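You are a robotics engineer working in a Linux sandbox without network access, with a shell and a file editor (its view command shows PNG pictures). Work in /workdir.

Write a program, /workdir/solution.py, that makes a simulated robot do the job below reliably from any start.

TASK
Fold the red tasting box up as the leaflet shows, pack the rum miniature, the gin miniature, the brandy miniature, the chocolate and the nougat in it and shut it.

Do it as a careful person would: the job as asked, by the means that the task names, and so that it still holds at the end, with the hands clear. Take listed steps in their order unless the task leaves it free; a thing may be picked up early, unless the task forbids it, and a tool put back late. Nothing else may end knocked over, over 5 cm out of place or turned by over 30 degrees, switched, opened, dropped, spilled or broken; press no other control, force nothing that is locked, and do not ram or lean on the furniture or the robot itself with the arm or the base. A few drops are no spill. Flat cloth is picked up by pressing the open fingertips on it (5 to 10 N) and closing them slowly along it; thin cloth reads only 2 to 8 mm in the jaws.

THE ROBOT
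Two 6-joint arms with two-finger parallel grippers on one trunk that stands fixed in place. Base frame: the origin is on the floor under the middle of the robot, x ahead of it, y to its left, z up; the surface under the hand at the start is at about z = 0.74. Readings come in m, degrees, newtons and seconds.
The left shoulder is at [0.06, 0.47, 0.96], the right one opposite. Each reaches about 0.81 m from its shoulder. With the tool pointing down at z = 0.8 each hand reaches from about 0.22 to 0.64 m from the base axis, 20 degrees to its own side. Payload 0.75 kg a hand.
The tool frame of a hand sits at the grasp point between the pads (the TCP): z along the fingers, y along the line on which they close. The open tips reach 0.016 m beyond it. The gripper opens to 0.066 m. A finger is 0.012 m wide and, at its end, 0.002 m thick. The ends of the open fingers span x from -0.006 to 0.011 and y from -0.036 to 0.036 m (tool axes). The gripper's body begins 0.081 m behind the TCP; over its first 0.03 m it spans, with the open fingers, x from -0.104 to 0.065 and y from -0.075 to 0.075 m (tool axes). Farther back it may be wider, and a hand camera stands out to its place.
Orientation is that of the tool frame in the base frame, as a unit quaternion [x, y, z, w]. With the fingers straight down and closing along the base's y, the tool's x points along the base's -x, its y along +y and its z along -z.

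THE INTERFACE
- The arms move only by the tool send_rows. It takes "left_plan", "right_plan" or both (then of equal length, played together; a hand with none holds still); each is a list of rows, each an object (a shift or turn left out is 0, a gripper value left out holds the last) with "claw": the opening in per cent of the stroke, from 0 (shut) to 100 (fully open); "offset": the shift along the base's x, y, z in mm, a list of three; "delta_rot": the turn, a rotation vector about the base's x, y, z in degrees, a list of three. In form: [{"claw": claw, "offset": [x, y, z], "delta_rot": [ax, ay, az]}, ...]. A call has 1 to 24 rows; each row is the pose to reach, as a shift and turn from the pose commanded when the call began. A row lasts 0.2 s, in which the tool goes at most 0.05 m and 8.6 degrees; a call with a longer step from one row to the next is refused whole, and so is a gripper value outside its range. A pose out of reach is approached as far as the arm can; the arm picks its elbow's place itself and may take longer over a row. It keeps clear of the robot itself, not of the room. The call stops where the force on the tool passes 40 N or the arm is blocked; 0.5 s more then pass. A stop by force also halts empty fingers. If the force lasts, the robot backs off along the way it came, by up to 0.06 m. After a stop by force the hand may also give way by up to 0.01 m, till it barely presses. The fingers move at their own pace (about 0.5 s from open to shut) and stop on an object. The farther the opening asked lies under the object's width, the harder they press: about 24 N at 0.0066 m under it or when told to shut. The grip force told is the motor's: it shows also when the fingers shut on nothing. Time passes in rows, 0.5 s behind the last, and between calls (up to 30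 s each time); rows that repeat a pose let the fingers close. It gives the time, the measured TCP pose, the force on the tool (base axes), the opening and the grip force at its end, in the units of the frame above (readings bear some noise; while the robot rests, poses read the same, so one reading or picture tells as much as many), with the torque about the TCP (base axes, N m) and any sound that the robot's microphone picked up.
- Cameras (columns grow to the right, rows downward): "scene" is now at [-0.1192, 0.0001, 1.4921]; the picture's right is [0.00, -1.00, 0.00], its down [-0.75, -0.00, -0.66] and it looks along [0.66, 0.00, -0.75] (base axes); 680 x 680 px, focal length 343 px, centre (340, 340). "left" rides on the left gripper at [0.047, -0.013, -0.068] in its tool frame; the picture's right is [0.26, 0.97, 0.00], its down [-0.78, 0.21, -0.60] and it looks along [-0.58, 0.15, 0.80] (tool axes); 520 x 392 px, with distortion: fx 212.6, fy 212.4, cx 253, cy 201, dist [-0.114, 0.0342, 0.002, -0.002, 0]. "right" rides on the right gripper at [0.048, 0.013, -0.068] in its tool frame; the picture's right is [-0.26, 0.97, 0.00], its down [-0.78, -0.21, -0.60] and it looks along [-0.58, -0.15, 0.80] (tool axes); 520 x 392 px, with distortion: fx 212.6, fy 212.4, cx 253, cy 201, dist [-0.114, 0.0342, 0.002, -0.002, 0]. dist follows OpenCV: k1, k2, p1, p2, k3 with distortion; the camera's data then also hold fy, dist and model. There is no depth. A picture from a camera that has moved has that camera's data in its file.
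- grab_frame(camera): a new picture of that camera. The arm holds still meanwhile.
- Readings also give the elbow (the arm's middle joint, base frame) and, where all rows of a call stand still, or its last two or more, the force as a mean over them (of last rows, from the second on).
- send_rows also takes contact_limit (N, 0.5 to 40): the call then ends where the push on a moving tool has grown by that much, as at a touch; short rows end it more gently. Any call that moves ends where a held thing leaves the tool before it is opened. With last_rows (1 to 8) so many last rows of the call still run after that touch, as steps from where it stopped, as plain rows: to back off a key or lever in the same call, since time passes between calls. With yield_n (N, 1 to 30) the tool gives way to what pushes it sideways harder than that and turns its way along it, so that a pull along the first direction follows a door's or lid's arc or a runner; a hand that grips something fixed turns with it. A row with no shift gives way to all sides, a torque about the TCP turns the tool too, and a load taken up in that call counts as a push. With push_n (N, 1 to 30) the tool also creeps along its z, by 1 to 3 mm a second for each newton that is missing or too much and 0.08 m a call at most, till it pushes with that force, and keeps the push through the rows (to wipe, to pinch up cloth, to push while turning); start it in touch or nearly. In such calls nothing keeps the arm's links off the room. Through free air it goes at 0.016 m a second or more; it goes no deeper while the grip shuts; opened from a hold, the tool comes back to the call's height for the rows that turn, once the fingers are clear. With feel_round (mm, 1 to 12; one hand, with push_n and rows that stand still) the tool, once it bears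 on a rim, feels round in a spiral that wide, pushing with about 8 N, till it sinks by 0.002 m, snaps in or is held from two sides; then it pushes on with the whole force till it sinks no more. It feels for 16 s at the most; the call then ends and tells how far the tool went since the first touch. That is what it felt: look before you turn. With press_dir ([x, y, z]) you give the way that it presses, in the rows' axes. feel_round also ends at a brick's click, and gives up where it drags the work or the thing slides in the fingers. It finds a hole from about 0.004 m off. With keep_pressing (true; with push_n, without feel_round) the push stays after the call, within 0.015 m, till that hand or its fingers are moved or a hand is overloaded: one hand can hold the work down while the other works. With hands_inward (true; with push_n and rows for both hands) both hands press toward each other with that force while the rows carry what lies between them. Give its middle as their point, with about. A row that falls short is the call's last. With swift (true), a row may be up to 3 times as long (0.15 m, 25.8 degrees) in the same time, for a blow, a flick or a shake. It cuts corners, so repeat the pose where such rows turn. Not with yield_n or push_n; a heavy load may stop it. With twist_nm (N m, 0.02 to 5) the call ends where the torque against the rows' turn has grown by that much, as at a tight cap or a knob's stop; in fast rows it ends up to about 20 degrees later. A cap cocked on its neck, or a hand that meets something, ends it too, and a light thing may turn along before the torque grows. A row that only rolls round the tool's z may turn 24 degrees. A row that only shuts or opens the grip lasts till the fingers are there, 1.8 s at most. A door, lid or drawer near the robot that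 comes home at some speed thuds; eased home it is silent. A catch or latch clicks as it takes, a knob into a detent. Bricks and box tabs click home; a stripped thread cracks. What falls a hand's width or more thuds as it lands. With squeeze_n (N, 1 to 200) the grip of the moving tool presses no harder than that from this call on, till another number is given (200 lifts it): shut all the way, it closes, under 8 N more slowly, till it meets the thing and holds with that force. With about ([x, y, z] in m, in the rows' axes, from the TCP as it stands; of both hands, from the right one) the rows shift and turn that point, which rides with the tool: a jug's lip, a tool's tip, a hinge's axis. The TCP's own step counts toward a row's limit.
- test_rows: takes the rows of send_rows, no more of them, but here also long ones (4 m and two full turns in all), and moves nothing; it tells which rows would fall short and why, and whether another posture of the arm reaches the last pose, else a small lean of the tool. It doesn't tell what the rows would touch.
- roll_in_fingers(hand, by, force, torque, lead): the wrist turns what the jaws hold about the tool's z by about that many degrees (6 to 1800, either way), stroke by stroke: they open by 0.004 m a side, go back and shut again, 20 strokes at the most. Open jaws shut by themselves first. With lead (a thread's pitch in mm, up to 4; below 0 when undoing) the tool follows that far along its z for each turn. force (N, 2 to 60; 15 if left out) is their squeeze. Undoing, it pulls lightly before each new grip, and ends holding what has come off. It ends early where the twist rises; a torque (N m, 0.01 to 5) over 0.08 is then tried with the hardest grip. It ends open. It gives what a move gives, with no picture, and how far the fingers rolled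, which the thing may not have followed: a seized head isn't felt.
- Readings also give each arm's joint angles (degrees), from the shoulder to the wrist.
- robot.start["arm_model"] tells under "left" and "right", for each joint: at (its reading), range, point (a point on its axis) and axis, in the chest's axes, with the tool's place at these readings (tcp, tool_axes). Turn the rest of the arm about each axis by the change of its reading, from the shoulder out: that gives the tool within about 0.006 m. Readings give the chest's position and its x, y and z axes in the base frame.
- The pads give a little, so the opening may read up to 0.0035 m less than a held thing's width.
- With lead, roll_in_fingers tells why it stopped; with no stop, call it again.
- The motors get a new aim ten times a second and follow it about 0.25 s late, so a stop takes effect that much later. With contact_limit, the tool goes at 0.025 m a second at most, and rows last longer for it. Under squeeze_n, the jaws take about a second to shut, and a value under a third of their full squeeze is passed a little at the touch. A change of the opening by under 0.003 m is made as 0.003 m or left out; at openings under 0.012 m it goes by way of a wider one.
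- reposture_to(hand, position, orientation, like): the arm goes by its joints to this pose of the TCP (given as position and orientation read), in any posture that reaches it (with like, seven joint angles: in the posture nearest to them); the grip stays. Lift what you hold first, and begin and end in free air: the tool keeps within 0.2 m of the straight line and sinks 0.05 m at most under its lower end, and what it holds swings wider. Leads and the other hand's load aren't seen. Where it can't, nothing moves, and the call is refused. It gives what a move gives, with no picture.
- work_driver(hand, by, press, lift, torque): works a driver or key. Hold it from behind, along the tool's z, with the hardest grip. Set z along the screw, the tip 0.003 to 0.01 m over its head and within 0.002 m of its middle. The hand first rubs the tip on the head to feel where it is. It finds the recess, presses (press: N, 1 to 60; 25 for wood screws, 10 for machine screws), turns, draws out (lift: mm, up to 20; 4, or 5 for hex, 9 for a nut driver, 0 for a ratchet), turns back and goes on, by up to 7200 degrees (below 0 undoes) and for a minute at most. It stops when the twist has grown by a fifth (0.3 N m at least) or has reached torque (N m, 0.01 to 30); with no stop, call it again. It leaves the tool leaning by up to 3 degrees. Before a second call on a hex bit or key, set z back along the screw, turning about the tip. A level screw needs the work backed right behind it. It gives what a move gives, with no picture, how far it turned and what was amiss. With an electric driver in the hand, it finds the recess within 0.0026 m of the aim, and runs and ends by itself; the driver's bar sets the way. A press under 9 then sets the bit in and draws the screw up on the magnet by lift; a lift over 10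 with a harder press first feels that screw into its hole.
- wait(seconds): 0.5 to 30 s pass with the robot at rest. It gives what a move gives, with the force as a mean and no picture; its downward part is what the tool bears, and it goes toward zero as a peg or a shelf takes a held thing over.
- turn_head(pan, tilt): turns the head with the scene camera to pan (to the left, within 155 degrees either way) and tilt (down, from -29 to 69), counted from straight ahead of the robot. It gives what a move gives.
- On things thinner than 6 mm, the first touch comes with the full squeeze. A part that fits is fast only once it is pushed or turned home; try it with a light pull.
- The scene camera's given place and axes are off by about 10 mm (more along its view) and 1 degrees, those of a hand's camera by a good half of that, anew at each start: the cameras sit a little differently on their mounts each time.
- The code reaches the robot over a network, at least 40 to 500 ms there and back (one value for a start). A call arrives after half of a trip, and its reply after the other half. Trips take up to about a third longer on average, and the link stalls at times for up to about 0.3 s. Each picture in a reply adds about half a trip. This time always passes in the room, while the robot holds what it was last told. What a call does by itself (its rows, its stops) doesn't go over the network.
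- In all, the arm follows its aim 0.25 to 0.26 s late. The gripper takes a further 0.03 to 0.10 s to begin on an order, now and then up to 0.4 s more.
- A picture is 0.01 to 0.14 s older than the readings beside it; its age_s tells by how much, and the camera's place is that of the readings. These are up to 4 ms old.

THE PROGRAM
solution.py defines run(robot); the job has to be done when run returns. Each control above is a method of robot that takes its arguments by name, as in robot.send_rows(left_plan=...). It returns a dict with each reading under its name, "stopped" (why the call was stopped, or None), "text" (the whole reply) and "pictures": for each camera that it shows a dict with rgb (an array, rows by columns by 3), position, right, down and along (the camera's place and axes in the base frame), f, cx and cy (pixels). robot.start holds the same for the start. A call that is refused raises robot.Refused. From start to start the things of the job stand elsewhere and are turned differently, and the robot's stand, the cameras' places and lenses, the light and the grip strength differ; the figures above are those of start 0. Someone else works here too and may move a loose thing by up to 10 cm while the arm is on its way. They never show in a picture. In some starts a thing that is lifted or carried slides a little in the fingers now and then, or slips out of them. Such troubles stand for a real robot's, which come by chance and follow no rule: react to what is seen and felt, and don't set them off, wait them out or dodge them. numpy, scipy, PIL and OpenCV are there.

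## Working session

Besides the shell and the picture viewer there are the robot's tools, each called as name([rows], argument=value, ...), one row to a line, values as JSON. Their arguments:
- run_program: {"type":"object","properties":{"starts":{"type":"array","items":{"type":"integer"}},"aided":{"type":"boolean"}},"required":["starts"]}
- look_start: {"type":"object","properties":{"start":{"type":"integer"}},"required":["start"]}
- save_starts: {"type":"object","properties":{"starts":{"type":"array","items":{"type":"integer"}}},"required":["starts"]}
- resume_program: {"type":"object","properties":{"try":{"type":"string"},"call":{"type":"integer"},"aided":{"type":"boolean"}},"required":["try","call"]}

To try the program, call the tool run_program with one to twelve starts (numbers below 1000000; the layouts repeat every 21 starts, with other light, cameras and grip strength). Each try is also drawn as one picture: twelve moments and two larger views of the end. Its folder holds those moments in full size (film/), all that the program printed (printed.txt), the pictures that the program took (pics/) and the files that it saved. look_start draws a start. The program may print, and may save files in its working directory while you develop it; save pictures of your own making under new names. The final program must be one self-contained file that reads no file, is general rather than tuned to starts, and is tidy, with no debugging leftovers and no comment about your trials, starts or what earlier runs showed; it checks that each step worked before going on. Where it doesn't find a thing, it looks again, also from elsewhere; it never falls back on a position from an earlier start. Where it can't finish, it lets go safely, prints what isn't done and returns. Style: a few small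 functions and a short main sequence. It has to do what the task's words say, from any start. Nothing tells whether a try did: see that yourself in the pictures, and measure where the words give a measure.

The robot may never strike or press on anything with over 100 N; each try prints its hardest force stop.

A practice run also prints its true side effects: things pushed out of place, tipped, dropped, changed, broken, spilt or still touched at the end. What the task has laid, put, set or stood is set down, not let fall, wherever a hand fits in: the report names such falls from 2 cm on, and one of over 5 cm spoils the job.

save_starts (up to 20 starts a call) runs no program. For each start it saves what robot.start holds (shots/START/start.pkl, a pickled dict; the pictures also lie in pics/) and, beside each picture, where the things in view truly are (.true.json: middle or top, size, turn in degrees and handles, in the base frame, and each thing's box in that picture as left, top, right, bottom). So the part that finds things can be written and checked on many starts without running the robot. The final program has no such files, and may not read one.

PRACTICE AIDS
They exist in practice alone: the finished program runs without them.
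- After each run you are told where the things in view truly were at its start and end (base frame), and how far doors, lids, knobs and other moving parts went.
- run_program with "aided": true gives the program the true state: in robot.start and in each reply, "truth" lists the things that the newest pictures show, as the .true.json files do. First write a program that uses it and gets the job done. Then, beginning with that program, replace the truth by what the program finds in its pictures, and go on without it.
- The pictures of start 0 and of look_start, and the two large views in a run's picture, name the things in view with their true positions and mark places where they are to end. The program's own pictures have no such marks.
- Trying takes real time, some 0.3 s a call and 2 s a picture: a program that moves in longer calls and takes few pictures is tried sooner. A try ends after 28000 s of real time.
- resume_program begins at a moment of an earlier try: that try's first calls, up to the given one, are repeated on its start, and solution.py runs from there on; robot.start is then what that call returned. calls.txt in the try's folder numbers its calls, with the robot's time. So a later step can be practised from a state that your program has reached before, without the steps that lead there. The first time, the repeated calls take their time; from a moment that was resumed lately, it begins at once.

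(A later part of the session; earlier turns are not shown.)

```bash
cd /workdir && cat src/a_base.py src/c_rig.py
```

```text
"""Folds the red tasting box, packs it and shuts it.

Lengths are in mm, angles in degrees and forces in N; heights count from the table top. The work is laid out for a lid
that lies to the robot's left. Where it lies to the right, readings, pictures and moves pass through a mirror."""
import re
from collections import namedtuple
from contextlib import suppress

import cv2
import numpy as np
from scipy.ndimage import map_coordinates
from scipy.spatial.transform import Rotation

X, Y, UP = np.eye(3)
TABLE_HEIGHT = 740.0


class Failed(Exception):
    """A step can't be finished."""


class Halted(Failed):
    """The robot cut a move short."""


# ------------------------------------------------------------------------------------------------ geometry
def sind(angle):
    return np.sin(np.radians(angle))


def cosd(angle):
    return np.cos(np.radians(angle))


def unit(vector):
    return np.asarray(vector, float) / np.linalg.norm(vector)


def turn(vector):
    """The rotation matrix of a rotation vector."""
    return cv2.Rodrigues(np.radians(vector))[0]


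def rotvec(matrix):
    return np.degrees(Rotation.from_matrix(matrix).as_rotvec())


def wrapped(angle):
    return (angle + 180) % 360 - 180


def frame(z, x=None, y=None):
    """Axes with the given z, and x or y as near to the given direction as can be."""
    z = unit(z)
    y = unit(np.cross(z, x) if y is None else y - z * (y @ z))
    return np.column_stack([np.cross(y, z), y, z])


def leaning(toward, angle):
    """Straight down, tipped by angle toward a level direction."""
    return unit(toward) * sind(angle) - UP * cosd(angle)


def lying(x, y, yaw, z=0.0):
    """The pose (origin, axes) of a thing that lies level."""
    return np.array([x, y, z], float), turn(UP * yaw)


def nudged(pose, error):
    return pose[0] + error[:3], Rotation.from_rotvec(np.radians(error[3:])).as_matrix() @ pose[1]


# ------------------------------------------------------------------------------------------------ the arms' build
LIMITS = np.array([[-175, 175], [-104, 70], [25, 178], [-175, 175], [-105, 126], [-175, 175]], float)
LINKS = np.array([[0, 0, 0], [59.5, 0, 300], [0, 0, 200], [0, 0, 100], [0, 0, 100], [0, 0, 100]])
WRIST_UP = np.array([0, 0, 0, 0, 9999, 0])
OPEN = 66.0
TIP = np.array([4.2, 0, 16])


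def shoulder(side):
    return np.array([60, 470 * side, 960 - TABLE_HEIGHT])


def joints(side, place, axes, near=WRIST_UP):
    """Joint angles for a tool pose, in the wrist posture nearest to near; None if the arm is too short."""
    wrist = place - 200 * axes[:, 2] - shoulder(side)
    upper, fore, skew = np.hypot(59.5, 300), 300, np.arctan2(59.5, 300)
    c = (wrist @ wrist - upper ** 2 - fore ** 2) / (2 * upper * fore)
    if abs(c) > 1:
        return None
    bend = np.arccos(c)
    lift = np.arctan2(np.hypot(*wrist[:2]), wrist[2]) - np.arctan2(fore * np.sin(bend), upper + fore * c) - skew
    pan, lift, elbow = np.degrees([np.arctan2(wrist[1], wrist[0]), lift, bend + skew])
    rest = (turn(UP * pan) @ turn(Y * (lift + elbow))).T @ axes
    postures = np.degrees([[-side * np.arctan2(s * rest[1, 2], s * rest[0, 2]), s * np.arccos(np.clip(rest[2, 2], -1, 1)),
                            -side * np.arctan2(s * rest[2, 1], -s * rest[2, 0])] for s in (1, -1)])
    return np.r_[-side * pan, lift, elbow, min(postures, key=lambda v: np.square(v - near[3:]).sum())]


def chain(side, q):
    """A point on each joint's axis, those axes, and the tool's pose, for joint angles q."""
    place, axes, points, hinges = shoulder(side), np.eye(3), [], []
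    for angle, hinge, link in zip(q, (-side * UP, Y, Y, -side * UP, Y, -side * UP), LINKS):
        points.append(place)
        hinges.append(axes @ hinge)
        axes = axes @ turn(hinge * angle)
        place = place + axes @ link
    return np.array(points), np.array(hinges), (place, axes)


def wind_up(side, q, load):
    """Degrees by which the soft joints' aims must lead for the tool to exert load = [force, torque about the TCP]."""
    points, hinges, (place, _) = chain(side, q)
    return ((np.cross(place - points, load[:3]) + load[3:]) * hinges).sum(1) * [0.45, 0.25, 0.22, 0.8, 0.36, 1.5] / 1000


def droop(side, q):
    """Degrees by which each joint sinks under the arm's own weight."""
    points, hinges, (place, axes) = chain(side, q)
    masses = ((1, 0.3 * points[1] + 0.7 * points[2], 0.8), (2, points[3], 0.85), (4, place - 110 * axes[:, 2], 0.85))
    torque = sum((np.cross(at - points, -9.8 * kg * UP) * hinges).sum(1) * (np.arange(6) <= k) for k, at, kg in masses)
    return torque * [0, 0.125, 0.19, 0.6, 0.2, 0] / 1000


# ------------------------------------------------------------------------------------------------ the things' shapes
BOARD = 3.0
Panel = namedtuple("Panel", "parent crease away outline")


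def both_halves(half):
    return half + [(-x, y) for x, y in half[::-1]]


def blank_panels():
    """The flat blank: the origin is the bottom's middle and y runs toward the lid. Outlines go anticlockwise."""
    panels = {
        "bottom": (None, (0, 0), (0, 1), both_halves([(101.5, -76.5), (101.5, 76.5)])),
        "front": ("bottom", (0, -76.5), (0, -1), both_halves([(102.6, -124), (102.6, -76.5)])),
        "rim": ("front", (0, -124), (0, -1), both_halves([(98.5, -131), (99, -124)])),
        "inner": ("rim", (0, -131), (0, -1), both_halves(
            [(38.3, -177.1), (40.3, -180), (71.4, -180), (73.4, -177.1), (95.8, -177.1), (98.5, -131)])),
        "back": ("bottom", (0, 76.5), (0, 1), both_halves([(101, 76.5), (101, 124)])),
        "lid": ("back", (0, 124), (0, 1), both_halves([(97.3, 124), (97.3, 268.3)])),
        "flap": ("lid", (0, 268.3), (0, 1), both_halves([(92.2, 268.3), (80.3, 307.7)])),
    }
    for s, tag in ((-1, "near "), (1, "far ")):
        for name, parent, crease, away, outline in (
            ("side", "bottom", (101.5, 0), (1, 0), [(101.5, -73.5), (149.3, -73.5), (149.3, 73.5), (101.5, 73.5)]),
            ("front ear", tag + "side", (126, -73.5), (0, -1),
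             [(104.8, -132.9), (137.4, -132.9), (147.4, -112.6), (147.4, -73.5), (104.8, -73.5)]),
            ("back ear", tag + "side", (126, 73.5), (0, 1),
             [(104.8, 73.5), (147.4, 73.5), (147.4, 109.1), (137.4, 129.1), (104.8, 129.1)]),
            ("wing", "lid", (97.3, 200), (1, 0), [(97.3, 131.2), (107.6, 134.4), (118.4, 143.8), (127.7, 157.3),
                                                  (136.8, 175.3), (136.8, 245.9), (97.3, 261.4)]),
        ):
            panels[tag + name] = (parent, (s * crease[0], crease[1]), (s * away[0], away[1]),
                                  [(s * x, y) for x, y in outline[::s]])
    return {name: Panel(parent, np.array([*crease, 0.0]), np.array([*away, 0.0]), np.pad(outline, ((0, 0), (0, 1))))
            for name, (parent, crease, away, outline) in panels.items()}


PANELS = blank_panels()
BOX_STATE = ["x", "y", "yaw"] + list(PANELS)[1:]


def panel_poses(box):
    """For a state of the box, each panel's pose, which carries points of the flat blank into the room."""
    poses = {"bottom": lying(*box[:3], BOARD / 2)}
    for name, angle in zip(BOX_STATE[3:], box[3:]):
        parent, crease, away, _ = PANELS[name]
        origin, axes = poses[parent]
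        fold = turn([angle * away[1], -angle * away[0], 0])
        poses[name] = origin + axes @ (crease - fold @ crease), axes @ fold
    return poses


def within(outline, points):
    """Which points lie within a flat outline's convex hull."""
    hull = cv2.convexHull(np.float32(outline[:, :2]))[:, 0]
    sides, to = np.roll(hull, -1, 0) - hull, points[:, None, :2] - hull
    return (sides[:, 0] * to[..., 1] >= sides[:, 1] * to[..., 0]).all(1)


def rim_samples(outline):
    """Points along an outline, the direction it runs in at each, and whether it is a cut edge there."""
    points, runs = [], []
    for a, b in zip(outline, np.roll(outline, -1, 0)):
        n = int(np.linalg.norm(b - a) / 4)
        points += [a + (b - a) * (i + 0.5) / n for i in range(n)]
        runs += [unit(b - a)] * n
    beyond = points + np.cross(runs, UP)
    return np.array(points), np.array(runs), ~np.any([within(p.outline, beyond) for p in PANELS.values()], axis=0)


RIMS = {name: rim_samples(panel.outline) for name, panel in PANELS.items()}


def prism(half, low, high):
    """The corners of an upright prism that is symmetric about the x axis."""
    return np.array([(x, s * y, z) for x, y in half for s in (1, -1) for z in (low, high)], float)


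Item = namedtuple("Item", "colours solids width middle symmetry squeeze")
BOTTLE = [prism([(-46.5, 20.5), (15, 20.5), (28, 8)], 1, 19), prism([(-37.5, 16), (6.5, 16)], 20, 20),
          prism([(29, 7), (46.5, 7)], 5, 15)]
CARTON = [prism([(-42.5, 18), (42.5, 18)], 0, 19)]
ITEMS = {**{f"{drink} miniature": Item((colour, "white", "gold"), BOTTLE, 42, -10, (0,), 200)
            for drink, colour in (("rum", "amber"), ("gin", "blue"), ("brandy", "green"))},
         **{sweet: Item((colour,), CARTON, 36, 0, (0, 180), 6) for sweet, colour in (("chocolate", "black"), ("nougat", "cream"))}}


# ------------------------------------------------------------------------------------------------ moving
# An aim: a true tool pose (in the box's frame unless on_box is false), an opening, and the load the tool is to exert.
Aim = namedtuple("Aim", "place axes opening load on_box", defaults=(None, np.zeros(6), True))
JOINT_FRICTION = np.array([0.2, 0.75, 0.4, 0.08, 0.08, 0.28])
GRIPPER_BODY = np.array([(x, y, -81) for x in (-104, -20, 65) for y in (-75, 0, 75)] + [(65, -30, -55), (65, 30, -55)])
BASE_PLATE_EDGE, BASE_PLATE_TOP = 190, 93


def tip_aim(point, axes, opening=0.0, finger=0, force=(0, 0, 0), twist=(0, 0, 0)):
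    """The aim that puts a fingertip (finger 1 or -1; 0 is midway between them) at a point, pushing with a force."""
    lever = axes @ (TIP + Y * finger * opening / 2)
    return Aim(point - lever, axes, opening, np.r_[force, np.cross(lever, force) + twist])


def placed(aim, pose):
    """An aim given in a thing's frame, in the room."""
    origin, axes = pose
    return Aim(origin + axes @ aim.place, axes @ aim.axes, aim.opening, (aim.load.reshape(2, 3) @ axes.T).ravel(), False)


def shifted(aim, by):
    return aim._replace(place=aim.place + by, load=np.zeros(6))


def opened(aim, opening, rows=3):
    """Rows that stay at an aim while the fingers move."""
    return [aim._replace(opening=opening)] * rows


def in_short_steps(start, rows):
    steps, (place, axes) = [], start
    for to, to_axes, opening in rows:
        spin = rotvec(to_axes @ axes.T)
        n = int(max(np.linalg.norm(to - place) / 47, np.linalg.norm(spin) / 8.2)) + 1
        steps += [(place + t * (to - place), turn(t * spin) @ axes, opening) for t in np.arange(1, n + 1) / n]
        place, axes = to, to_axes
    return steps


class Arm:
    """One arm: its readings, and moves of its true tool pose that allow for its errors, droop and friction."""

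    def __init__(self, rig, name, part):
        self.rig, self.name, self.part = rig, name, part
        self.side = rig.flip * (1 if name == "left" else -1)
        self.read(rig.robot.start)
        self.sent = chain(self.side, self.q - droop(self.side, self.q))[2][0], frame(-UP, x=-X)
        self.aim, self.lead, self.seen_at, self.reset = Aim(*self.told, self.width, on_box=False), np.zeros(6), self.q, False
        pic = picture(rig.robot.start["pictures"][name], rig.flip)
        self.nominal = (pic.pose[0] - self.told[0]) @ self.told[1], self.told[1].T @ pic.pose[1]
        self.mount, self.table = find_mount(pic, self.nominal, self.width), table_colour(pic)

    def read(self, reply):
        mirror = np.array([1, self.rig.flip, 1])
        self.told = (1000 * mirror * reply[self.name + "_position"] - TABLE_HEIGHT * UP,
                     Rotation.from_quat(reply[self.name + "_orientation"]).as_matrix() * np.outer(mirror, mirror))
        self.q = self.exact_angles(self.told, np.delete(reply[self.name + "_joint angles"], 2), 0.3)
        self.width, self.grip = 1000 * reply[self.name + "_grip_width"], reply[self.name + "_grasp_force"]

    def exact_angles(self, pose, rough, within_degrees):
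        q = joints(self.side, *pose, rough)
        return rough if q is None or np.abs(q - rough).max() > within_degrees else q

    def true_pose(self, q, x):
        place, axes = chain(self.side, q + x[self.part][:6])[2]
        return place + x[self.part][6:], axes

    def here(self):
        return Aim(*self.true_pose(self.q, self.rig.x), self.aim.opening, on_box=False)

    def motor_angles(self, aim, near):
        error = self.rig.x[self.part]
        q = joints(self.side, aim.place - error[6:], aim.axes, near + error[:6])
        if q is None:
            raise Failed(f"the {self.name} arm is too short")
        return q - error[:6]

    def room(self, *path):
        """Roughly how many mm a path keeps from the joints' ends and the robot's base plate."""
        aims = [self.rig.in_room(aim) for aim in path]
        try:
            angles = np.unwrap([self.motor_angles(aim, WRIST_UP) for aim in aims], period=360, axis=0)
        except Failed:
            return -200
        margins = []
        for aim, q in zip(aims, angles):
            q = q + wind_up(self.side, q, aim.load) - droop(self.side, q)
            body = aim.place + GRIPPER_BODY @ aim.axes.T
            plate = np.maximum(body[:, 0] - BASE_PLATE_EDGE, body[:, 2] - BASE_PLATE_TOP).min() - 12
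            margins.append(min(plate, 3 * np.minimum(q - LIMITS[:, 0], LIMITS[:, 1] - q).min()) - 0.02 * abs(q[5]))
        return min(margins)

    def rows(self, path, step, swing):
        """Poses to command so that the true tool follows a path."""
        rows, q = [], self.motor_angles(self.aim, self.q)
        for aim in map(self.rig.in_room, path):
            last, aim = self.aim, aim._replace(opening=self.aim.opening) if aim.opening is None else aim
            spin = rotvec(aim.axes @ last.axes.T)
            n = int(max(np.linalg.norm(aim.place - last.place) / step, np.linalg.norm(spin) / swing,
                        np.linalg.norm((aim.load - last.load)[:3]) / 5)) + 1
            for t in np.arange(1, n + 1) / n:
                place, opening, load = ((1 - t) * last[k] + t * aim[k] for k in (0, 2, 3))
                before, q = q, self.motor_angles(Aim(place, turn(t * spin) @ last.axes), q)
                self.lead = np.clip(self.lead + 10 * (q - before), -JOINT_FRICTION, JOINT_FRICTION)
                self.ordered = q + wind_up(self.side, q, load) - droop(self.side, q) + self.lead
                rows.append((*chain(self.side, self.ordered)[2], opening))
            self.aim = aim
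        return rows

    def message(self, rows):
        flip = self.rig.flip
        return [{"offset": ((place - self.sent[0]) * [1, flip, 1]).tolist(),
                 "delta_rot": (rotvec(axes @ self.sent[1].T) * [flip, 1, flip]).tolist(),
                 "claw": float(np.clip(100 * opening / OPEN, 0, 100))} for place, axes, opening in rows]

    def work(self, *path, **options):
        """Follows a path on which the hand may touch something."""
        self.rig.move({self: path}, **options)

    def go(self, *path, **options):
        """Follows a path through free air, and learns from where the arm comes to rest."""
        before = self.q
        if self.rig.move({self: path}, **options):
            gain = 1 if self.reset else np.where(np.abs(self.q - before) > 0.15, 0.5, 0.2)
            self.sent, self.reset = chain(self.side, self.ordered - gain * self.miss())[2], False

    def miss(self):
        return self.motor_angles(self.aim, self.q) - self.q

    def settle(self, aim, within_mm=1.5):
        for _ in range(5):
            self.go(aim, step=6, swing=2)
            gap = np.linalg.norm(self.here().place - self.aim.place)
            if gap < within_mm:
                return
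            self.lead = np.clip(self.lead + 3 * self.miss(), -JOINT_FRICTION, JOINT_FRICTION)
        if gap > 8:
            self.aim = self.here()
            raise Halted(f"the {self.name} hand doesn't get to its place")

    def reachable(self, aim):
        """An aim drawn toward the shoulder as far as the arm needs."""
        inward = 5 * unit((shoulder(self.side) - aim.place) * (X + Y))
        while np.linalg.norm(aim.place - 200 * aim.axes[:, 2] - shoulder(self.side)) > 585:
            aim = shifted(aim, inward)
        return aim

    def travel(self, aim, height=110, **options):
        """Goes to an aim, crossing with the TCP at a height or over it and the wrist turning within its range."""
        aim = self.rig.in_room(aim)
        if np.linalg.norm((aim.place - self.aim.place)[:2]) < 30 and np.linalg.norm(rotvec(aim.axes @ self.aim.axes.T)) < 50:
            return self.go(aim, **options)
        start, end = (self.reachable(shifted(a, UP * max(0, height - a.place[2]))) for a in (self.aim, aim))
        first, last = self.motor_angles(start, self.q), self.motor_angles(end, WRIST_UP)
        way = [self.reachable(end._replace(place=(1 - t) * start.place + t * end.place,
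                                           axes=self.true_pose((1 - t) * first + t * last, self.rig.x)[1]))
               for t in (0.25, 0.5, 0.75, 1)]
        self.go(start, *way, aim, **options)

    def let_go(self, opening=OPEN, rise=60):
        """Eases off, opens the fingers and rises."""
        here = shifted(self.here(), 2 * UP)
        dip = max(0, opening - self.width) / 2 * abs(here.axes[2, 1])
        self.work(here, *opened(shifted(here, dip * UP), opening), step=4)
        self.work(self.reachable(shifted(self.aim, rise * UP)), step=15, squeeze_n=200)

    def step_aside(self, height=110):
        home = np.array([330, 420 * self.side, 260])
        if np.linalg.norm(self.aim.place - home) > 1:
            self.travel(Aim(home, frame(-UP, x=-X), OPEN, on_box=False), height)

    def eye(self, pic):
        """The true pose of this hand's camera for a picture, as a function of the estimate."""
        axes = pic.pose[1] @ self.nominal[1].T
        q = self.exact_angles((pic.pose[0] - axes @ self.nominal[0], axes), self.q, 2)

        def pose(x):
            place, axes = self.true_pose(q, x)
            return place + axes @ self.mount[0], axes @ self.mount[1]
        return pose


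class Rig:
    """The robot, with a running estimate x of the box's state and of the arms' and the scene camera's errors."""

    def __init__(self, robot):
        n = len(BOX_STATE)
        self.robot, self.clicks, self.spots, self.unsure = robot, 0, {}, {}
        self.flip, box = find_blank(robot)
        self.x = np.r_[box, np.zeros(24)]
        arm_doubt = [1, 1, 1.5, 2.5, 2.5, 3, 4, 4, 3]
        self.cov = np.diag(np.square(np.r_[30, 30, 4, [0.1] * (n - 3), arm_doubt, arm_doubt, [10] * 3, [0.8] * 3]))
        self.arms = Arm(self, "left", slice(n, n + 9)), Arm(self, "right", slice(n + 9, n + 18))
        self.left, self.right = self.arms[::self.flip]

    @property
    def box(self):
        return self.x[:len(BOX_STATE)]

    def angle(self, hinge):
        return self.x[BOX_STATE.index(hinge)]

    def in_room(self, aim):
        return placed(aim, lying(*self.box[:3])) if aim.on_box else aim

    def call(self, control, **arguments):
        reply = getattr(self.robot, control)(**arguments)
        self.clicks += "".join(re.findall("heard:.*", reply["text"])).count("click")
        for arm in self.arms if "left_position" in reply else ():
            arm.read(reply)
        return reply

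    def wait(self, seconds):
        self.call("wait", seconds=seconds)

    def move(self, paths, step=30, swing=6, **options):
        """Plays each arm's path; false if a pose was out of reach. Goes on where card only slid through the fingers."""
        plans, reached, slips = {arm: arm.rows(path, step, swing) for arm, path in paths.items()}, True, 0
        while any(plans.values()):
            plans = {arm: in_short_steps(arm.sent, rows) for arm, rows in plans.items()}
            n = max(map(len, plans.values()))
            plans = {arm: rows + rows[-1:] * (n - len(rows)) for arm, rows in plans.items()}
            reply = self.call("send_rows", **{arm.name + "_plan": arm.message(rows[:24]) for arm, rows in plans.items()}, **options)
            if reply["stopped"]:
                done, slips = int(re.search(r"\d+|$", reply["stopped"])[0] or 1) - 1, slips + 1
                plans = {arm: plans[arm][done:] if arm in plans else [(*arm.sent, arm.aim.opening)] for arm in self.arms}
                for arm in self.arms:
                    arm.sent, arm.reset = arm.told, True
                if "held thing" not in reply["stopped"] or slips > 6:
                    for arm in self.arms:
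                        arm.aim = arm.here()._replace(opening=plans[arm][0][2])
                    raise Halted(reply["stopped"])
                continue
            for arm, rows in plans.items():
                arm.sent = rows[:24][-1][:2]
                if f"{arm.name} hand out of reach" in reply["text"] or "push_n" in options:
                    arm.sent, arm.reset, reached = arm.told, True, False
            plans = {arm: rows[24:] for arm, rows in plans.items()}
        return reached

    def look(self, arm=None):
        """A picture from a hand's camera or the scene camera, and that camera's pose as a function of the estimate."""
        camera = arm.name if arm else "scene"
        pic = picture(self.call("grab_frame", camera=camera)["pictures"][camera], self.flip)
        eye = arm.eye(pic) if arm else lambda x: nudged(pic.pose, x[-6:])
        return pic._replace(pose=eye(self.x)), eye

    def forget(self, name, value, doubt):
        i = BOX_STATE.index(name)
        self.cov[i], self.cov[:, i] = 0, 0
        self.x[i], self.cov[i, i] = value, doubt ** 2

    def expect(self, angles, doubt):
        """Notes the angles that some hinges should now have; a large doubt has the next look search for them."""
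        for name, angle in angles.items():
            self.forget(name, angle, min(doubt, 6))
            if doubt > 6:
                self.unsure[name] = doubt

    def fit(self, pic, eye, reaches, arm=None):
        """Updates the estimate from the box's edges in a picture."""
        if arm:
            moved, arm.seen_at = min(1, np.abs(arm.q - arm.seen_at).max() / 15 + 0.1), arm.q
            self.cov[arm.part, arm.part] += moved * np.diag(np.square([0.03] * 3 + [0.12] * 3 + [0.5] * 3))
        field, n = redness(pic.rgb, 7 if arm else 3), len(BOX_STATE)

        def measure(x, at, normal, reach):
            return np.where(visible_edges(pic, x[:n], eye(x), at, normal), find_edges(field, at, normal, reach, 18), np.nan)

        self.x, self.cov = fit_edges(pic, lambda x: box_edges(x[:n], eye(x)), measure, self.x, self.cov, reaches)

    def follow(self, arm=None, slack=120):
        """Finds the box anew with the scene camera and, if an arm is given, with its camera too."""
        views = [self.look(), *([self.look(arm)] if arm else [])]
        box, share = match_box(views[0][0], self.box, slack, np.arange(-slack // 4, slack // 4 + 1, 1.5))
        if share < 0.15:
            raise Failed("the box is out of sight")
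        for name, value, doubt in zip(BOX_STATE, box, (8, 8, 3)):
            self.forget(name, value, doubt)
        self.fit(*views[0], (5, 3, 2))
        while self.unsure:
            name, doubt = self.unsure.popitem()
            self.forget(name, match_hinge([pic for pic, _ in views], self.box, name, doubt), 6)
        if arm:
            self.fit(*views[1], (12, 7, 4, 2.5, 2), arm)


def find_blank(robot):
    """Whether to mirror (-1) or not (1), and the flat blank's state."""
    data, middle = robot.start["pictures"]["scene"], np.r_[400, np.zeros(len(BOX_STATE) - 1)]
    for pan in (0, 25, -25, 0):
        box, share = match_box(picture(data, 1), middle, 300, range(0, 360, 4))
        if share > 0.5:
            flip = 1 if cosd(box[2]) > 0 else -1
            box[1:3] = flip * box[1], wrapped(box[2] if flip > 0 else 180 - box[2])
            return flip, box
        robot.turn_head(pan=pan, tilt=55)
        data = robot.grab_frame(camera="scene")["pictures"]["scene"]
    raise Failed("the flat box isn't to be seen")


def calibrate(rig):
    """Learns the arms' and cameras' errors by looking at the flat blank from several sides."""
    for arm in rig.arms:
        arm.step_aside()
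    rig.follow()
    for arm in rig.arms:
        out = arm.side * Y
        views = ((400, 200, 220, frame(-UP, x=out)), (330, 110, 150, frame(-UP, x=-X)),
                 (380, 120, 120, frame(leaning(-out, 35), x=-X)), (450, 140, 120, frame(-UP, x=X + out)),
                 (370, 80, 130, frame(leaning(-X, 25), x=out)), (370, 60, 110, frame(-UP, x=-out - X / 2)))
        for k, (x, y, z, axes) in enumerate(views):
            arm.travel(Aim(x * X + y * out + z * UP, axes, OPEN, on_box=False))
            if k == 0:
                rig.follow()
            rig.fit(*rig.look(arm), (30, 22, 14, 8, 4, 2.5, 2)[min(k, 2):], arm)
        arm.step_aside()
```

```bash
cd /workdir && cat src/d_fold.py
```

```text
# ------------------------------------------------------------------------------------------------ folding
Crease = namedtuple("Crease", "at out facing width")
GRIP_REACH = 20


def near(a, b, mm, degrees):
    """Whether two places (x, y, yaw, ...) are about the same."""
    return np.hypot(a[0] - b[0], a[1] - b[1]) < mm and abs(wrapped(a[2] - b[2])) < degrees


def clear_view(rig, but=None, height=110):
    for arm in rig.arms:
        if arm is not but:
            arm.step_aside(height)


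def drag_path(rig, arm, goal):
    """The path of a shut hand that presses on the box and drags it to a goal, its fingers trailing where there is room."""
    poses = [lying(*state) for state in np.linspace(rig.box[:3], goal, 9)]

    def option(across, along, lean):
        points = [origin + axes @ [across, along, BOARD] for origin, axes in poses]
        force = 8 * (points[-1] - points[0]) / (np.linalg.norm(points[-1] - points[0]) + 3) - 13 * UP
        hand = frame(leaning(-X, lean), x=arm.side * Y)
        aims = [tip_aim(point, axes @ hand, force=force)._replace(on_box=False) for point, (_, axes) in zip(points, poses)]
        return min(arm.room(*aims), 12) + 0.2 * lean - 0.01 * abs(across), aims

    inside = 5 if 20 < rig.angle("front") < 80 else -35
    alongs = (inside + 250,) if arm is rig.left else (inside, -150) if rig.angle("inner") < 5 else (inside,)
    return max((option(across, along, lean) for along in alongs for across in (0, -30, 30, -62, 62) for lean in (0, 20)),
               key=lambda o: o[0])[1]


def bring(rig, x, y, mm=12, degrees=4):
    """Slides the box under the fingertips to a place, square to the robot."""
    for tries in range(8):
        if near(rig.box, (x, y, 0), mm, degrees):
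            return
        before, mm = rig.box[:3].copy(), min(mm, 14)
        paths = {arm: drag_path(rig, arm, before + (1.05 + 0.15 * tries) * ([x, y, 0] - before)) for arm in rig.arms}
        rooms = {arm: arm.room(*path) for arm, path in paths.items()}
        paths = {arm: path for arm, path in paths.items() if rooms[arm] >= min(0, max(rooms.values()))}
        for arm in rig.arms:
            arm.travel(shifted(paths[arm][0], 65 * UP)) if arm in paths else arm.step_aside()
        rig.follow()
        if near(rig.box, before, 8, 4):
            with suppress(Halted):
                rig.move({arm: [shifted(path[0], 4 * UP), shifted(path[0], 3 * UP), path[0]] for arm, path in paths.items()})
                rig.move({arm: path + path[-1:] * 2 for arm, path in paths.items()}, step=12, push_n=11, press_dir=[0, 0, -1])
            rig.move({arm: [shifted(arm.here(), 3 * UP), shifted(arm.here(), 65 * UP)] for arm in paths}, step=15)
            rig.follow()
    raise Failed("the box won't slide to its place")


def straddle(crease, inset, tilt, opening, rise=0.0, press=0.0, shove=0.0, twist=0.0):
    """The hand across a crease: one fingertip on the board inset from it, the hand's body tilted inward."""
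    axes = frame(leaning(crease.out, tilt), x=crease.facing)
    return tip_aim(crease.at - inset * crease.out + UP * (BOARD / 2 + rise + 2.4 * sind(tilt)), axes, opening,
                   -np.sign(axes[:, 1] @ crease.out), -press * UP - shove * crease.out, twist * np.cross(crease.out, UP))


def pinch(crease, angle, press, twist=0.0):
    """The shut hand over the edge of a panel that stands at angle, pressing its crease down."""
    along = crease.out * cosd(angle) + UP * sind(angle)
    return tip_aim(crease.at + GRIP_REACH * along, frame(-along, x=crease.facing), force=-press * UP,
                   twist=np.cross(twist * crease.out + GRIP_REACH * press * along, UP))


def crease_of(arm, name, along):
    """The crease of a panel that lies flat, at a point along it, with the hand turned the easier way round."""
    _, at, out, outline = PANELS[name]
    run, width = np.abs(np.cross(out, UP)), ((outline - at) @ out).max()
    return max((Crease(at + along * run + BOARD / 2 * UP, out, s * run, width) for s in (1, -1)),
               key=lambda crease: arm.room(*[straddle(crease, 0, tilt, OPEN) for tilt in (0, 25, 48)]))


def prise(rig, arm, crease, angle):
    """Pins the board beside a crease with one fingertip and levers the panel's edge up with the other."""
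    opening, tilt = 9 + crease.width * cosd(angle), -3 if angle < 6 else 0
    wide = min(OPEN, opening + 10 * (angle > 6))
    arm.go(straddle(crease, 5, 0, wide, 25))
    arm.settle(straddle(crease, 5, tilt / 2, wide, 4))
    down = straddle(crease, 5, tilt, opening, press=20, shove=2)
    down = down._replace(load=down.load * [1, 1, 1, 0.6, 0.6, 0.6])
    arm.work(down, down, *opened(down, 0), squeeze_n=13)
    for tilt in (14, 28, 42):
        arm.work(*opened(straddle(crease, 0, tilt, arm.width, press=21, shove=5, twist=250), 0, 1), swing=2.5)
        if arm.grip < 4 or arm.width < 8:
            return
    rig.wait(3)


def astride(arm, crease, angle):
    """Lowers the open fingers on either side of a raised panel."""
    reach = crease.width * cosd(angle)
    opening, inset = min(OPEN, 16 + abs(reach)), 6 + max(0, -reach) - 12 * max(0, cosd(angle))
    arm.go(straddle(crease, inset, 0, opening, 55))
    arm.settle(straddle(crease, inset, 0, opening, GRIP_REACH * sind(angle) - 1.5), 1.2)


def overbend(rig, arm, crease, angle, seconds, peak):
    """Takes a raised panel by its faces and holds it bent far over, so that it springs back to nearly upright."""
    astride(arm, crease, angle)
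    arm.work(*opened(arm.aim, 0), squeeze_n=200)
    arm.work(pinch(crease, 90, 4, 100), *[pinch(crease, a, 7, 200) for a in (105, 120, peak)], swing=4)
    rig.wait(seconds)
    arm.work(pinch(crease, 115, 4), pinch(crease, 92, 2))


def fold_up(rig, arm, name, along, station, enough, seconds, peak=137):
    """Raises a flat panel, with the box at a station, till it stays at least at the angle enough."""
    for _ in range(10):
        bring(rig, *station, 5)
        clear_view(rig, arm)
        crease = crease_of(arm, name, along)
        hover = straddle(crease, 5, 0, 50, 58)
        if np.linalg.norm(rig.in_room(hover).place - arm.aim.place) > 30:
            arm.travel(hover)
            rig.follow(arm)
        if not near(rig.box, (*station[:2], 0), station[2] + 5, 7):
            continue
        bending = rig.angle(name) > 27
        with suppress(Halted):
            overbend(rig, arm, crease, rig.angle(name), seconds, peak) if bending else prise(rig, arm, crease, rig.angle(name))
        arm.let_go(40 if bending else OPEN, 45)
        arm.travel(hover)
        rig.expect({name: peak - 57 if bending else 22}, 25)
        rig.follow(arm)
        if rig.angle(name) > enough:
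            return
    raise Failed(f"the {name} won't stay up")


def hold_down(arm, point, axes, opening, newtons):
    press = tip_aim(np.array(point, float), axes, opening, force=-newtons * UP)
    arm.travel(shifted(press, 80 * UP))
    arm.go(shifted(press, 4 * UP))
    arm.work(press)


def fold_sides(rig):
    fold_up(rig, rig.right, "near side", -20, (430, -118, 15), 72, 15)
    fold_up(rig, rig.right, "far side", -30, (335, -100, 25), 72, 15)


def on_ear(side, end, flip, angle, opening, rise=0.0, off=0.0):
    """The hand over the top edge of an ear that has swung in by angle."""
    along = np.array([-side * sind(angle), end * cosd(angle), 0])
    return tip_aim([side * (101.5 + off), end * 73.5, 32 + rise] + 35 * along, frame(-UP, x=flip * along), opening)


def fold_ear(rig, arm, side, end, start):
    """Grips an ear that stands at about start and swings it in, well past square; false if it wasn't held throughout."""
    flip = max((1, -1), key=lambda f: arm.room(*[on_ear(side, end, f, a, 0) for a in range(0, 151, 15)]))
    arm.travel(on_ear(side, end, flip, start, 34, 45, 5))
    rig.follow(arm)
    try:
        arm.settle(on_ear(side, end, flip, start, 34, 24, 5), 2)
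        arm.work(on_ear(side, end, flip, start, 34, 0, 5), step=8)
        arm.work(*opened(arm.aim, 0), squeeze_n=20)
        held = arm.width > 1
        if held:
            arm.work(*[on_ear(side, end, flip, a, 0) for a in np.linspace(start + 10, 150, 8)], swing=7)
            rig.wait(5)
            held = arm.width > 1
            arm.work(*[on_ear(side, end, flip, a, 0) for a in (130, 110, 90)], swing=7)
    except Halted:
        held = False
    arm.let_go(30, 55)
    return held


def fold_ears(rig):
    bring(rig, 364, 4)
    for arm, holder, end, word, along in ((rig.right, rig.left, -1, "front", 200), (rig.left, rig.right, 1, "back", -150)):
        arm.step_aside()
        hold_down(holder, (10, along, BOARD), frame(-UP, x=holder.side * Y), OPEN, 12)
        for side, tag in ((1, "far"), (-1, "near")):
            if not any(fold_ear(rig, arm, side, end, start) for start in (0, 0, 45, 75, 20)):
                raise Failed(f"the {tag} {word} ear won't fold")
            rig.expect({f"{tag} {word} ear": 86}, 5)
        holder.let_go()
    clear_view(rig)
    rig.follow()


def at_front(x, u, z, lean, opening, finger, force=(0, 0)):
    """A fingertip u inside the front crease and z over it; finger 1 is the one toward the lid."""
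    return tip_aim(np.array([x, u - 76.5, z + BOARD / 2]), frame(leaning(Y, lean), x=-X), opening, finger, (0, *force))


def fork(upper, lower, force):
    """The two fingertips at two points (u, z) about the front wall."""
    gap = np.subtract(upper, lower)
    return at_front(60, *upper, np.degrees(np.arctan2(gap[1], gap[0])), np.hypot(*gap), 1, force)


def raise_front(rig, arm):
    """Lifts the front wall by the bent inner wall, far enough for a finger to get under it."""
    flat, start = crease_of(arm, "inner", 0), rig.angle("front")

    def ridge(angle):
        return flat._replace(at=flat.at + 54.5 * ((1 - cosd(angle)) * Y + sind(angle) * UP))

    arm.travel(straddle(ridge(start), 0, 0, 44, 55), 135)
    astride(arm, ridge(start), start + rig.angle("inner"))
    arm.work(*opened(pinch(ridge(start), 90, 0), 0), step=4, squeeze_n=200)
    arm.work(*[pinch(ridge(a), 100, -7 * cosd(a)) for a in np.linspace(start, 68, 6)], step=6)
    rig.wait(3)
    arm.work(pinch(ridge(38), 95, 0), step=6)
    arm.let_go(30, 45)


def roll_over(arm, holder):
    """Pushes the front wall nearly upright with one finger and rolls the inner wall over the ears with the other."""
    arm.travel(at_front(60, -115, 50, 60, 42, -1), 135)
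    arm.go(at_front(60, -100, 16, 60, 42, -1), at_front(60, -80, 15, 60, 42, -1), step=20)
    arm.work(*[at_front(60, u, z, lean, 42, -1, force) for u, z, lean, force in (
        (-52, 15, 60, (1, 0)), (-36, 21, 62, (3, 0)), (-26, 28, 64, (4, 1)), (-17, 33, 65, (5, 1)))], step=6)
    for upper, lower, force in (((14, 66), (-12, 34), (4, -3)), ((28, 54), (-10, 33), (2, -7)), ((28, 38), (-9, 28), (-2, -7))):
        arm.work(fork(upper, lower, force), step=6)
    holder.let_go(0, 100)
    holder.go(shifted(holder.aim, 100 * Y))
    holder.travel(shifted(on_ridge(rise=45), [-20, 190, 0]))


def on_ridge(newtons=0, rise=0):
    return tip_aim(np.array([-72, -72, 54 + rise]), frame(leaning(X - 0.2 * Y, 11), x=Y), force=newtons * (0.06 * Y - UP))


def pinch_wall(arm):
    """Closes the fingers on the rolled wall, turning with the inner wall so that they don't have to slide on it."""
    arm.work(fork((29, 25), (-5, 12), (0, -4)), step=4)
    for upper in ((24, 22), (20, 18), (15, 14), (10, 12)):
        arm.work(*opened(fork(upper, (-3, 12), (0, -9)), 0, 4), step=2, swing=2, squeeze_n=200)
    arm.work(*opened(fork((10, 12), (-3, 12), (0, -3)), 0, 6), squeeze_n=5)


def press_tabs(rig, arm, presser, newtons):
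    """Presses on the pinched wall's ridge while the fingers stroke it down, and then with both hands."""
    presser.go(shifted(on_ridge(rise=35), [-20, 50, 0]))
    rig.expect({"front": 90, "rim": 55, "inner": 122}, 2)
    rig.follow(presser, 20)
    presser.settle(on_ridge(rise=20), 2)
    presser.settle(on_ridge(rise=7))
    presser.work(*[on_ridge(newtons * share) for share in (0.2, 0.4, 0.55, 0.7, 0.8, 0.9, 0.95, 1, 1, 1)])
    rig.wait(4)
    arm.work(at_front(60, 3.5, 7, 0, 0, 0, (0, -12)), step=2, squeeze_n=7)
    arm.work(*opened(at_front(60, 4, 14, 0, 0, 0), 26), squeeze_n=200)
    arm.work(at_front(60, 4, 62, 0, 26, 0), *opened(at_front(60, 4, 62, 0, 0, 0), 3))
    arm.settle(at_front(60, 4, 58, 0, 3, 0))
    arm.work(*[at_front(60, 4, 50, 0, 3, 0, (0, -f)) for f in (5, 12, 18, 20)], step=4)
    rig.wait(3)


def latch(rig, arm, presser):
    """Presses ever harder till the tabs click; the first press may do no more than break the rim's crease in."""
    clicks = rig.clicks
    for newtons in (26, 29, 31):
        with suppress(Halted):
            pinch_wall(arm)
            press_tabs(rig, arm, presser, newtons)
        arm.let_go(OPEN, 20)
        presser.work(on_ridge(rise=10), shifted(on_ridge(rise=45), [-20, 190, 0]))
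        if rig.clicks > clicks:
            return True
        arm.work(fork((45, 55), (-15, 50), (0, 0)), fork((38, 30), (-12, 20), (0, 0)), step=10)
    return False


def fold_front(rig):
    arm, holder, station = rig.right, rig.left, (368, 15)
    fold_up(rig, arm, "inner", 0, (360, 4, 18), 45, 8, 128)
    for _ in range(3):
        bring(rig, *station)
        try:
            hold_down(holder, (0, 15, BOARD), frame(leaning(-Y, 30), x=-Y), 40, 13)
            rig.follow(slack=40)
            if rig.angle("front") < 28:
                raise_front(rig, arm)
            roll_over(arm, holder)
            rig.expect({name: 89 for name in BOX_STATE if name.endswith(("side", "ear"))}, 2)
            latched = latch(rig, arm, holder)
        except Halted:
            latched = False
            holder.let_go()
        arm.let_go()
        clear_view(rig, height=150)
        rig.expect({"inner": 92, "rim": 88, "front": 90} if latched else {"inner": 75, "rim": 20, "front": 45}, 2 if latched else 20)
        rig.follow()
        if latched:
            return
    raise Failed("the inner wall's tabs won't click into their slots")


def crease_wings_and_flap(rig):
    for name, along, station in (("far wing", 10, (360, 15, 30)), ("flap", 0, (365, 10, 35)), ("near wing", 10, (442, 15, 16))):
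        fold_up(rig, rig.left, name, along, station, 70, 8)


def lid_point(back, lid, r, off=0.0, x=0.0):
    """A point r from the lid's crease and off outside its middle plane, the lid's direction and its outward normal."""
    wall, along, outward = (Y * cosd(a) + UP * sind(a) for a in (back, back + lid, back + lid - 90))
    return [x, 76.5, BOARD / 2] + 47.5 * wall + r * along + off * outward, along, outward


def on_wing(flip, back, opening, rise=0.0, pull=0.0, lid=0.0):
    """The fingers on the near wing's faces, which pivots in them as the back wall rises."""
    point, along, outward = lid_point(back, lid, 105, 0, -97.3)
    up, slant = -outward * sind(81) - X * cosd(81), 90 - 0.67 * back - lid
    behind = cosd(slant) * along + sind(slant) * up
    return tip_aim(point + 25 * up + rise * behind, frame(-behind, y=flip * np.cross(along, up)), opening, force=pull * along)


def raise_back(rig):
    """Lifts the lid by its near wing, keeping it taut so that the back wall's crease takes the whole bend."""
    arm, holder = rig.left, rig.right
    bring(rig, 385, 15)
    for _ in range(3):
        start = rig.angle("back")
        flip = max((1, -1), key=lambda f: arm.room(*[on_wing(f, a, 0) for a in (0, 45, 90)]))
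        arm.travel(on_wing(flip, start, 30, 50), 110 + 2 * start)
        hold_down(holder, (20, 10, BOARD), frame(leaning(Y, 20), x=Y), 40, 12)
        rig.follow(arm, 40)
        with suppress(Halted):
            arm.settle(on_wing(flip, start, 30), 2)
            arm.work(*opened(arm.aim, 0, 5), squeeze_n=16)
            arm.work(*[on_wing(flip, a, 0, pull=3) for a in np.linspace(start, 90, 10)], on_wing(flip, 90, 0, pull=3, lid=3), step=15)
            rig.wait(5)
            arm.work(*[on_wing(flip, a, 0) for a in (80, 70, 60, 50)], step=15)
        arm.work(*opened(arm.aim, 25), arm.reachable(shifted(arm.aim._replace(opening=25), -50 * arm.aim.axes[:, 2])), step=15, squeeze_n=200)
        arm.step_aside(230)
        holder.let_go(40)
        holder.step_aside()
        rig.expect({"back": 42}, 25)
        rig.expect({"lid": 1}, 2)
        rig.follow()
        if rig.angle("back") > 30:
            return
    raise Failed("the back wall won't stay up")
```

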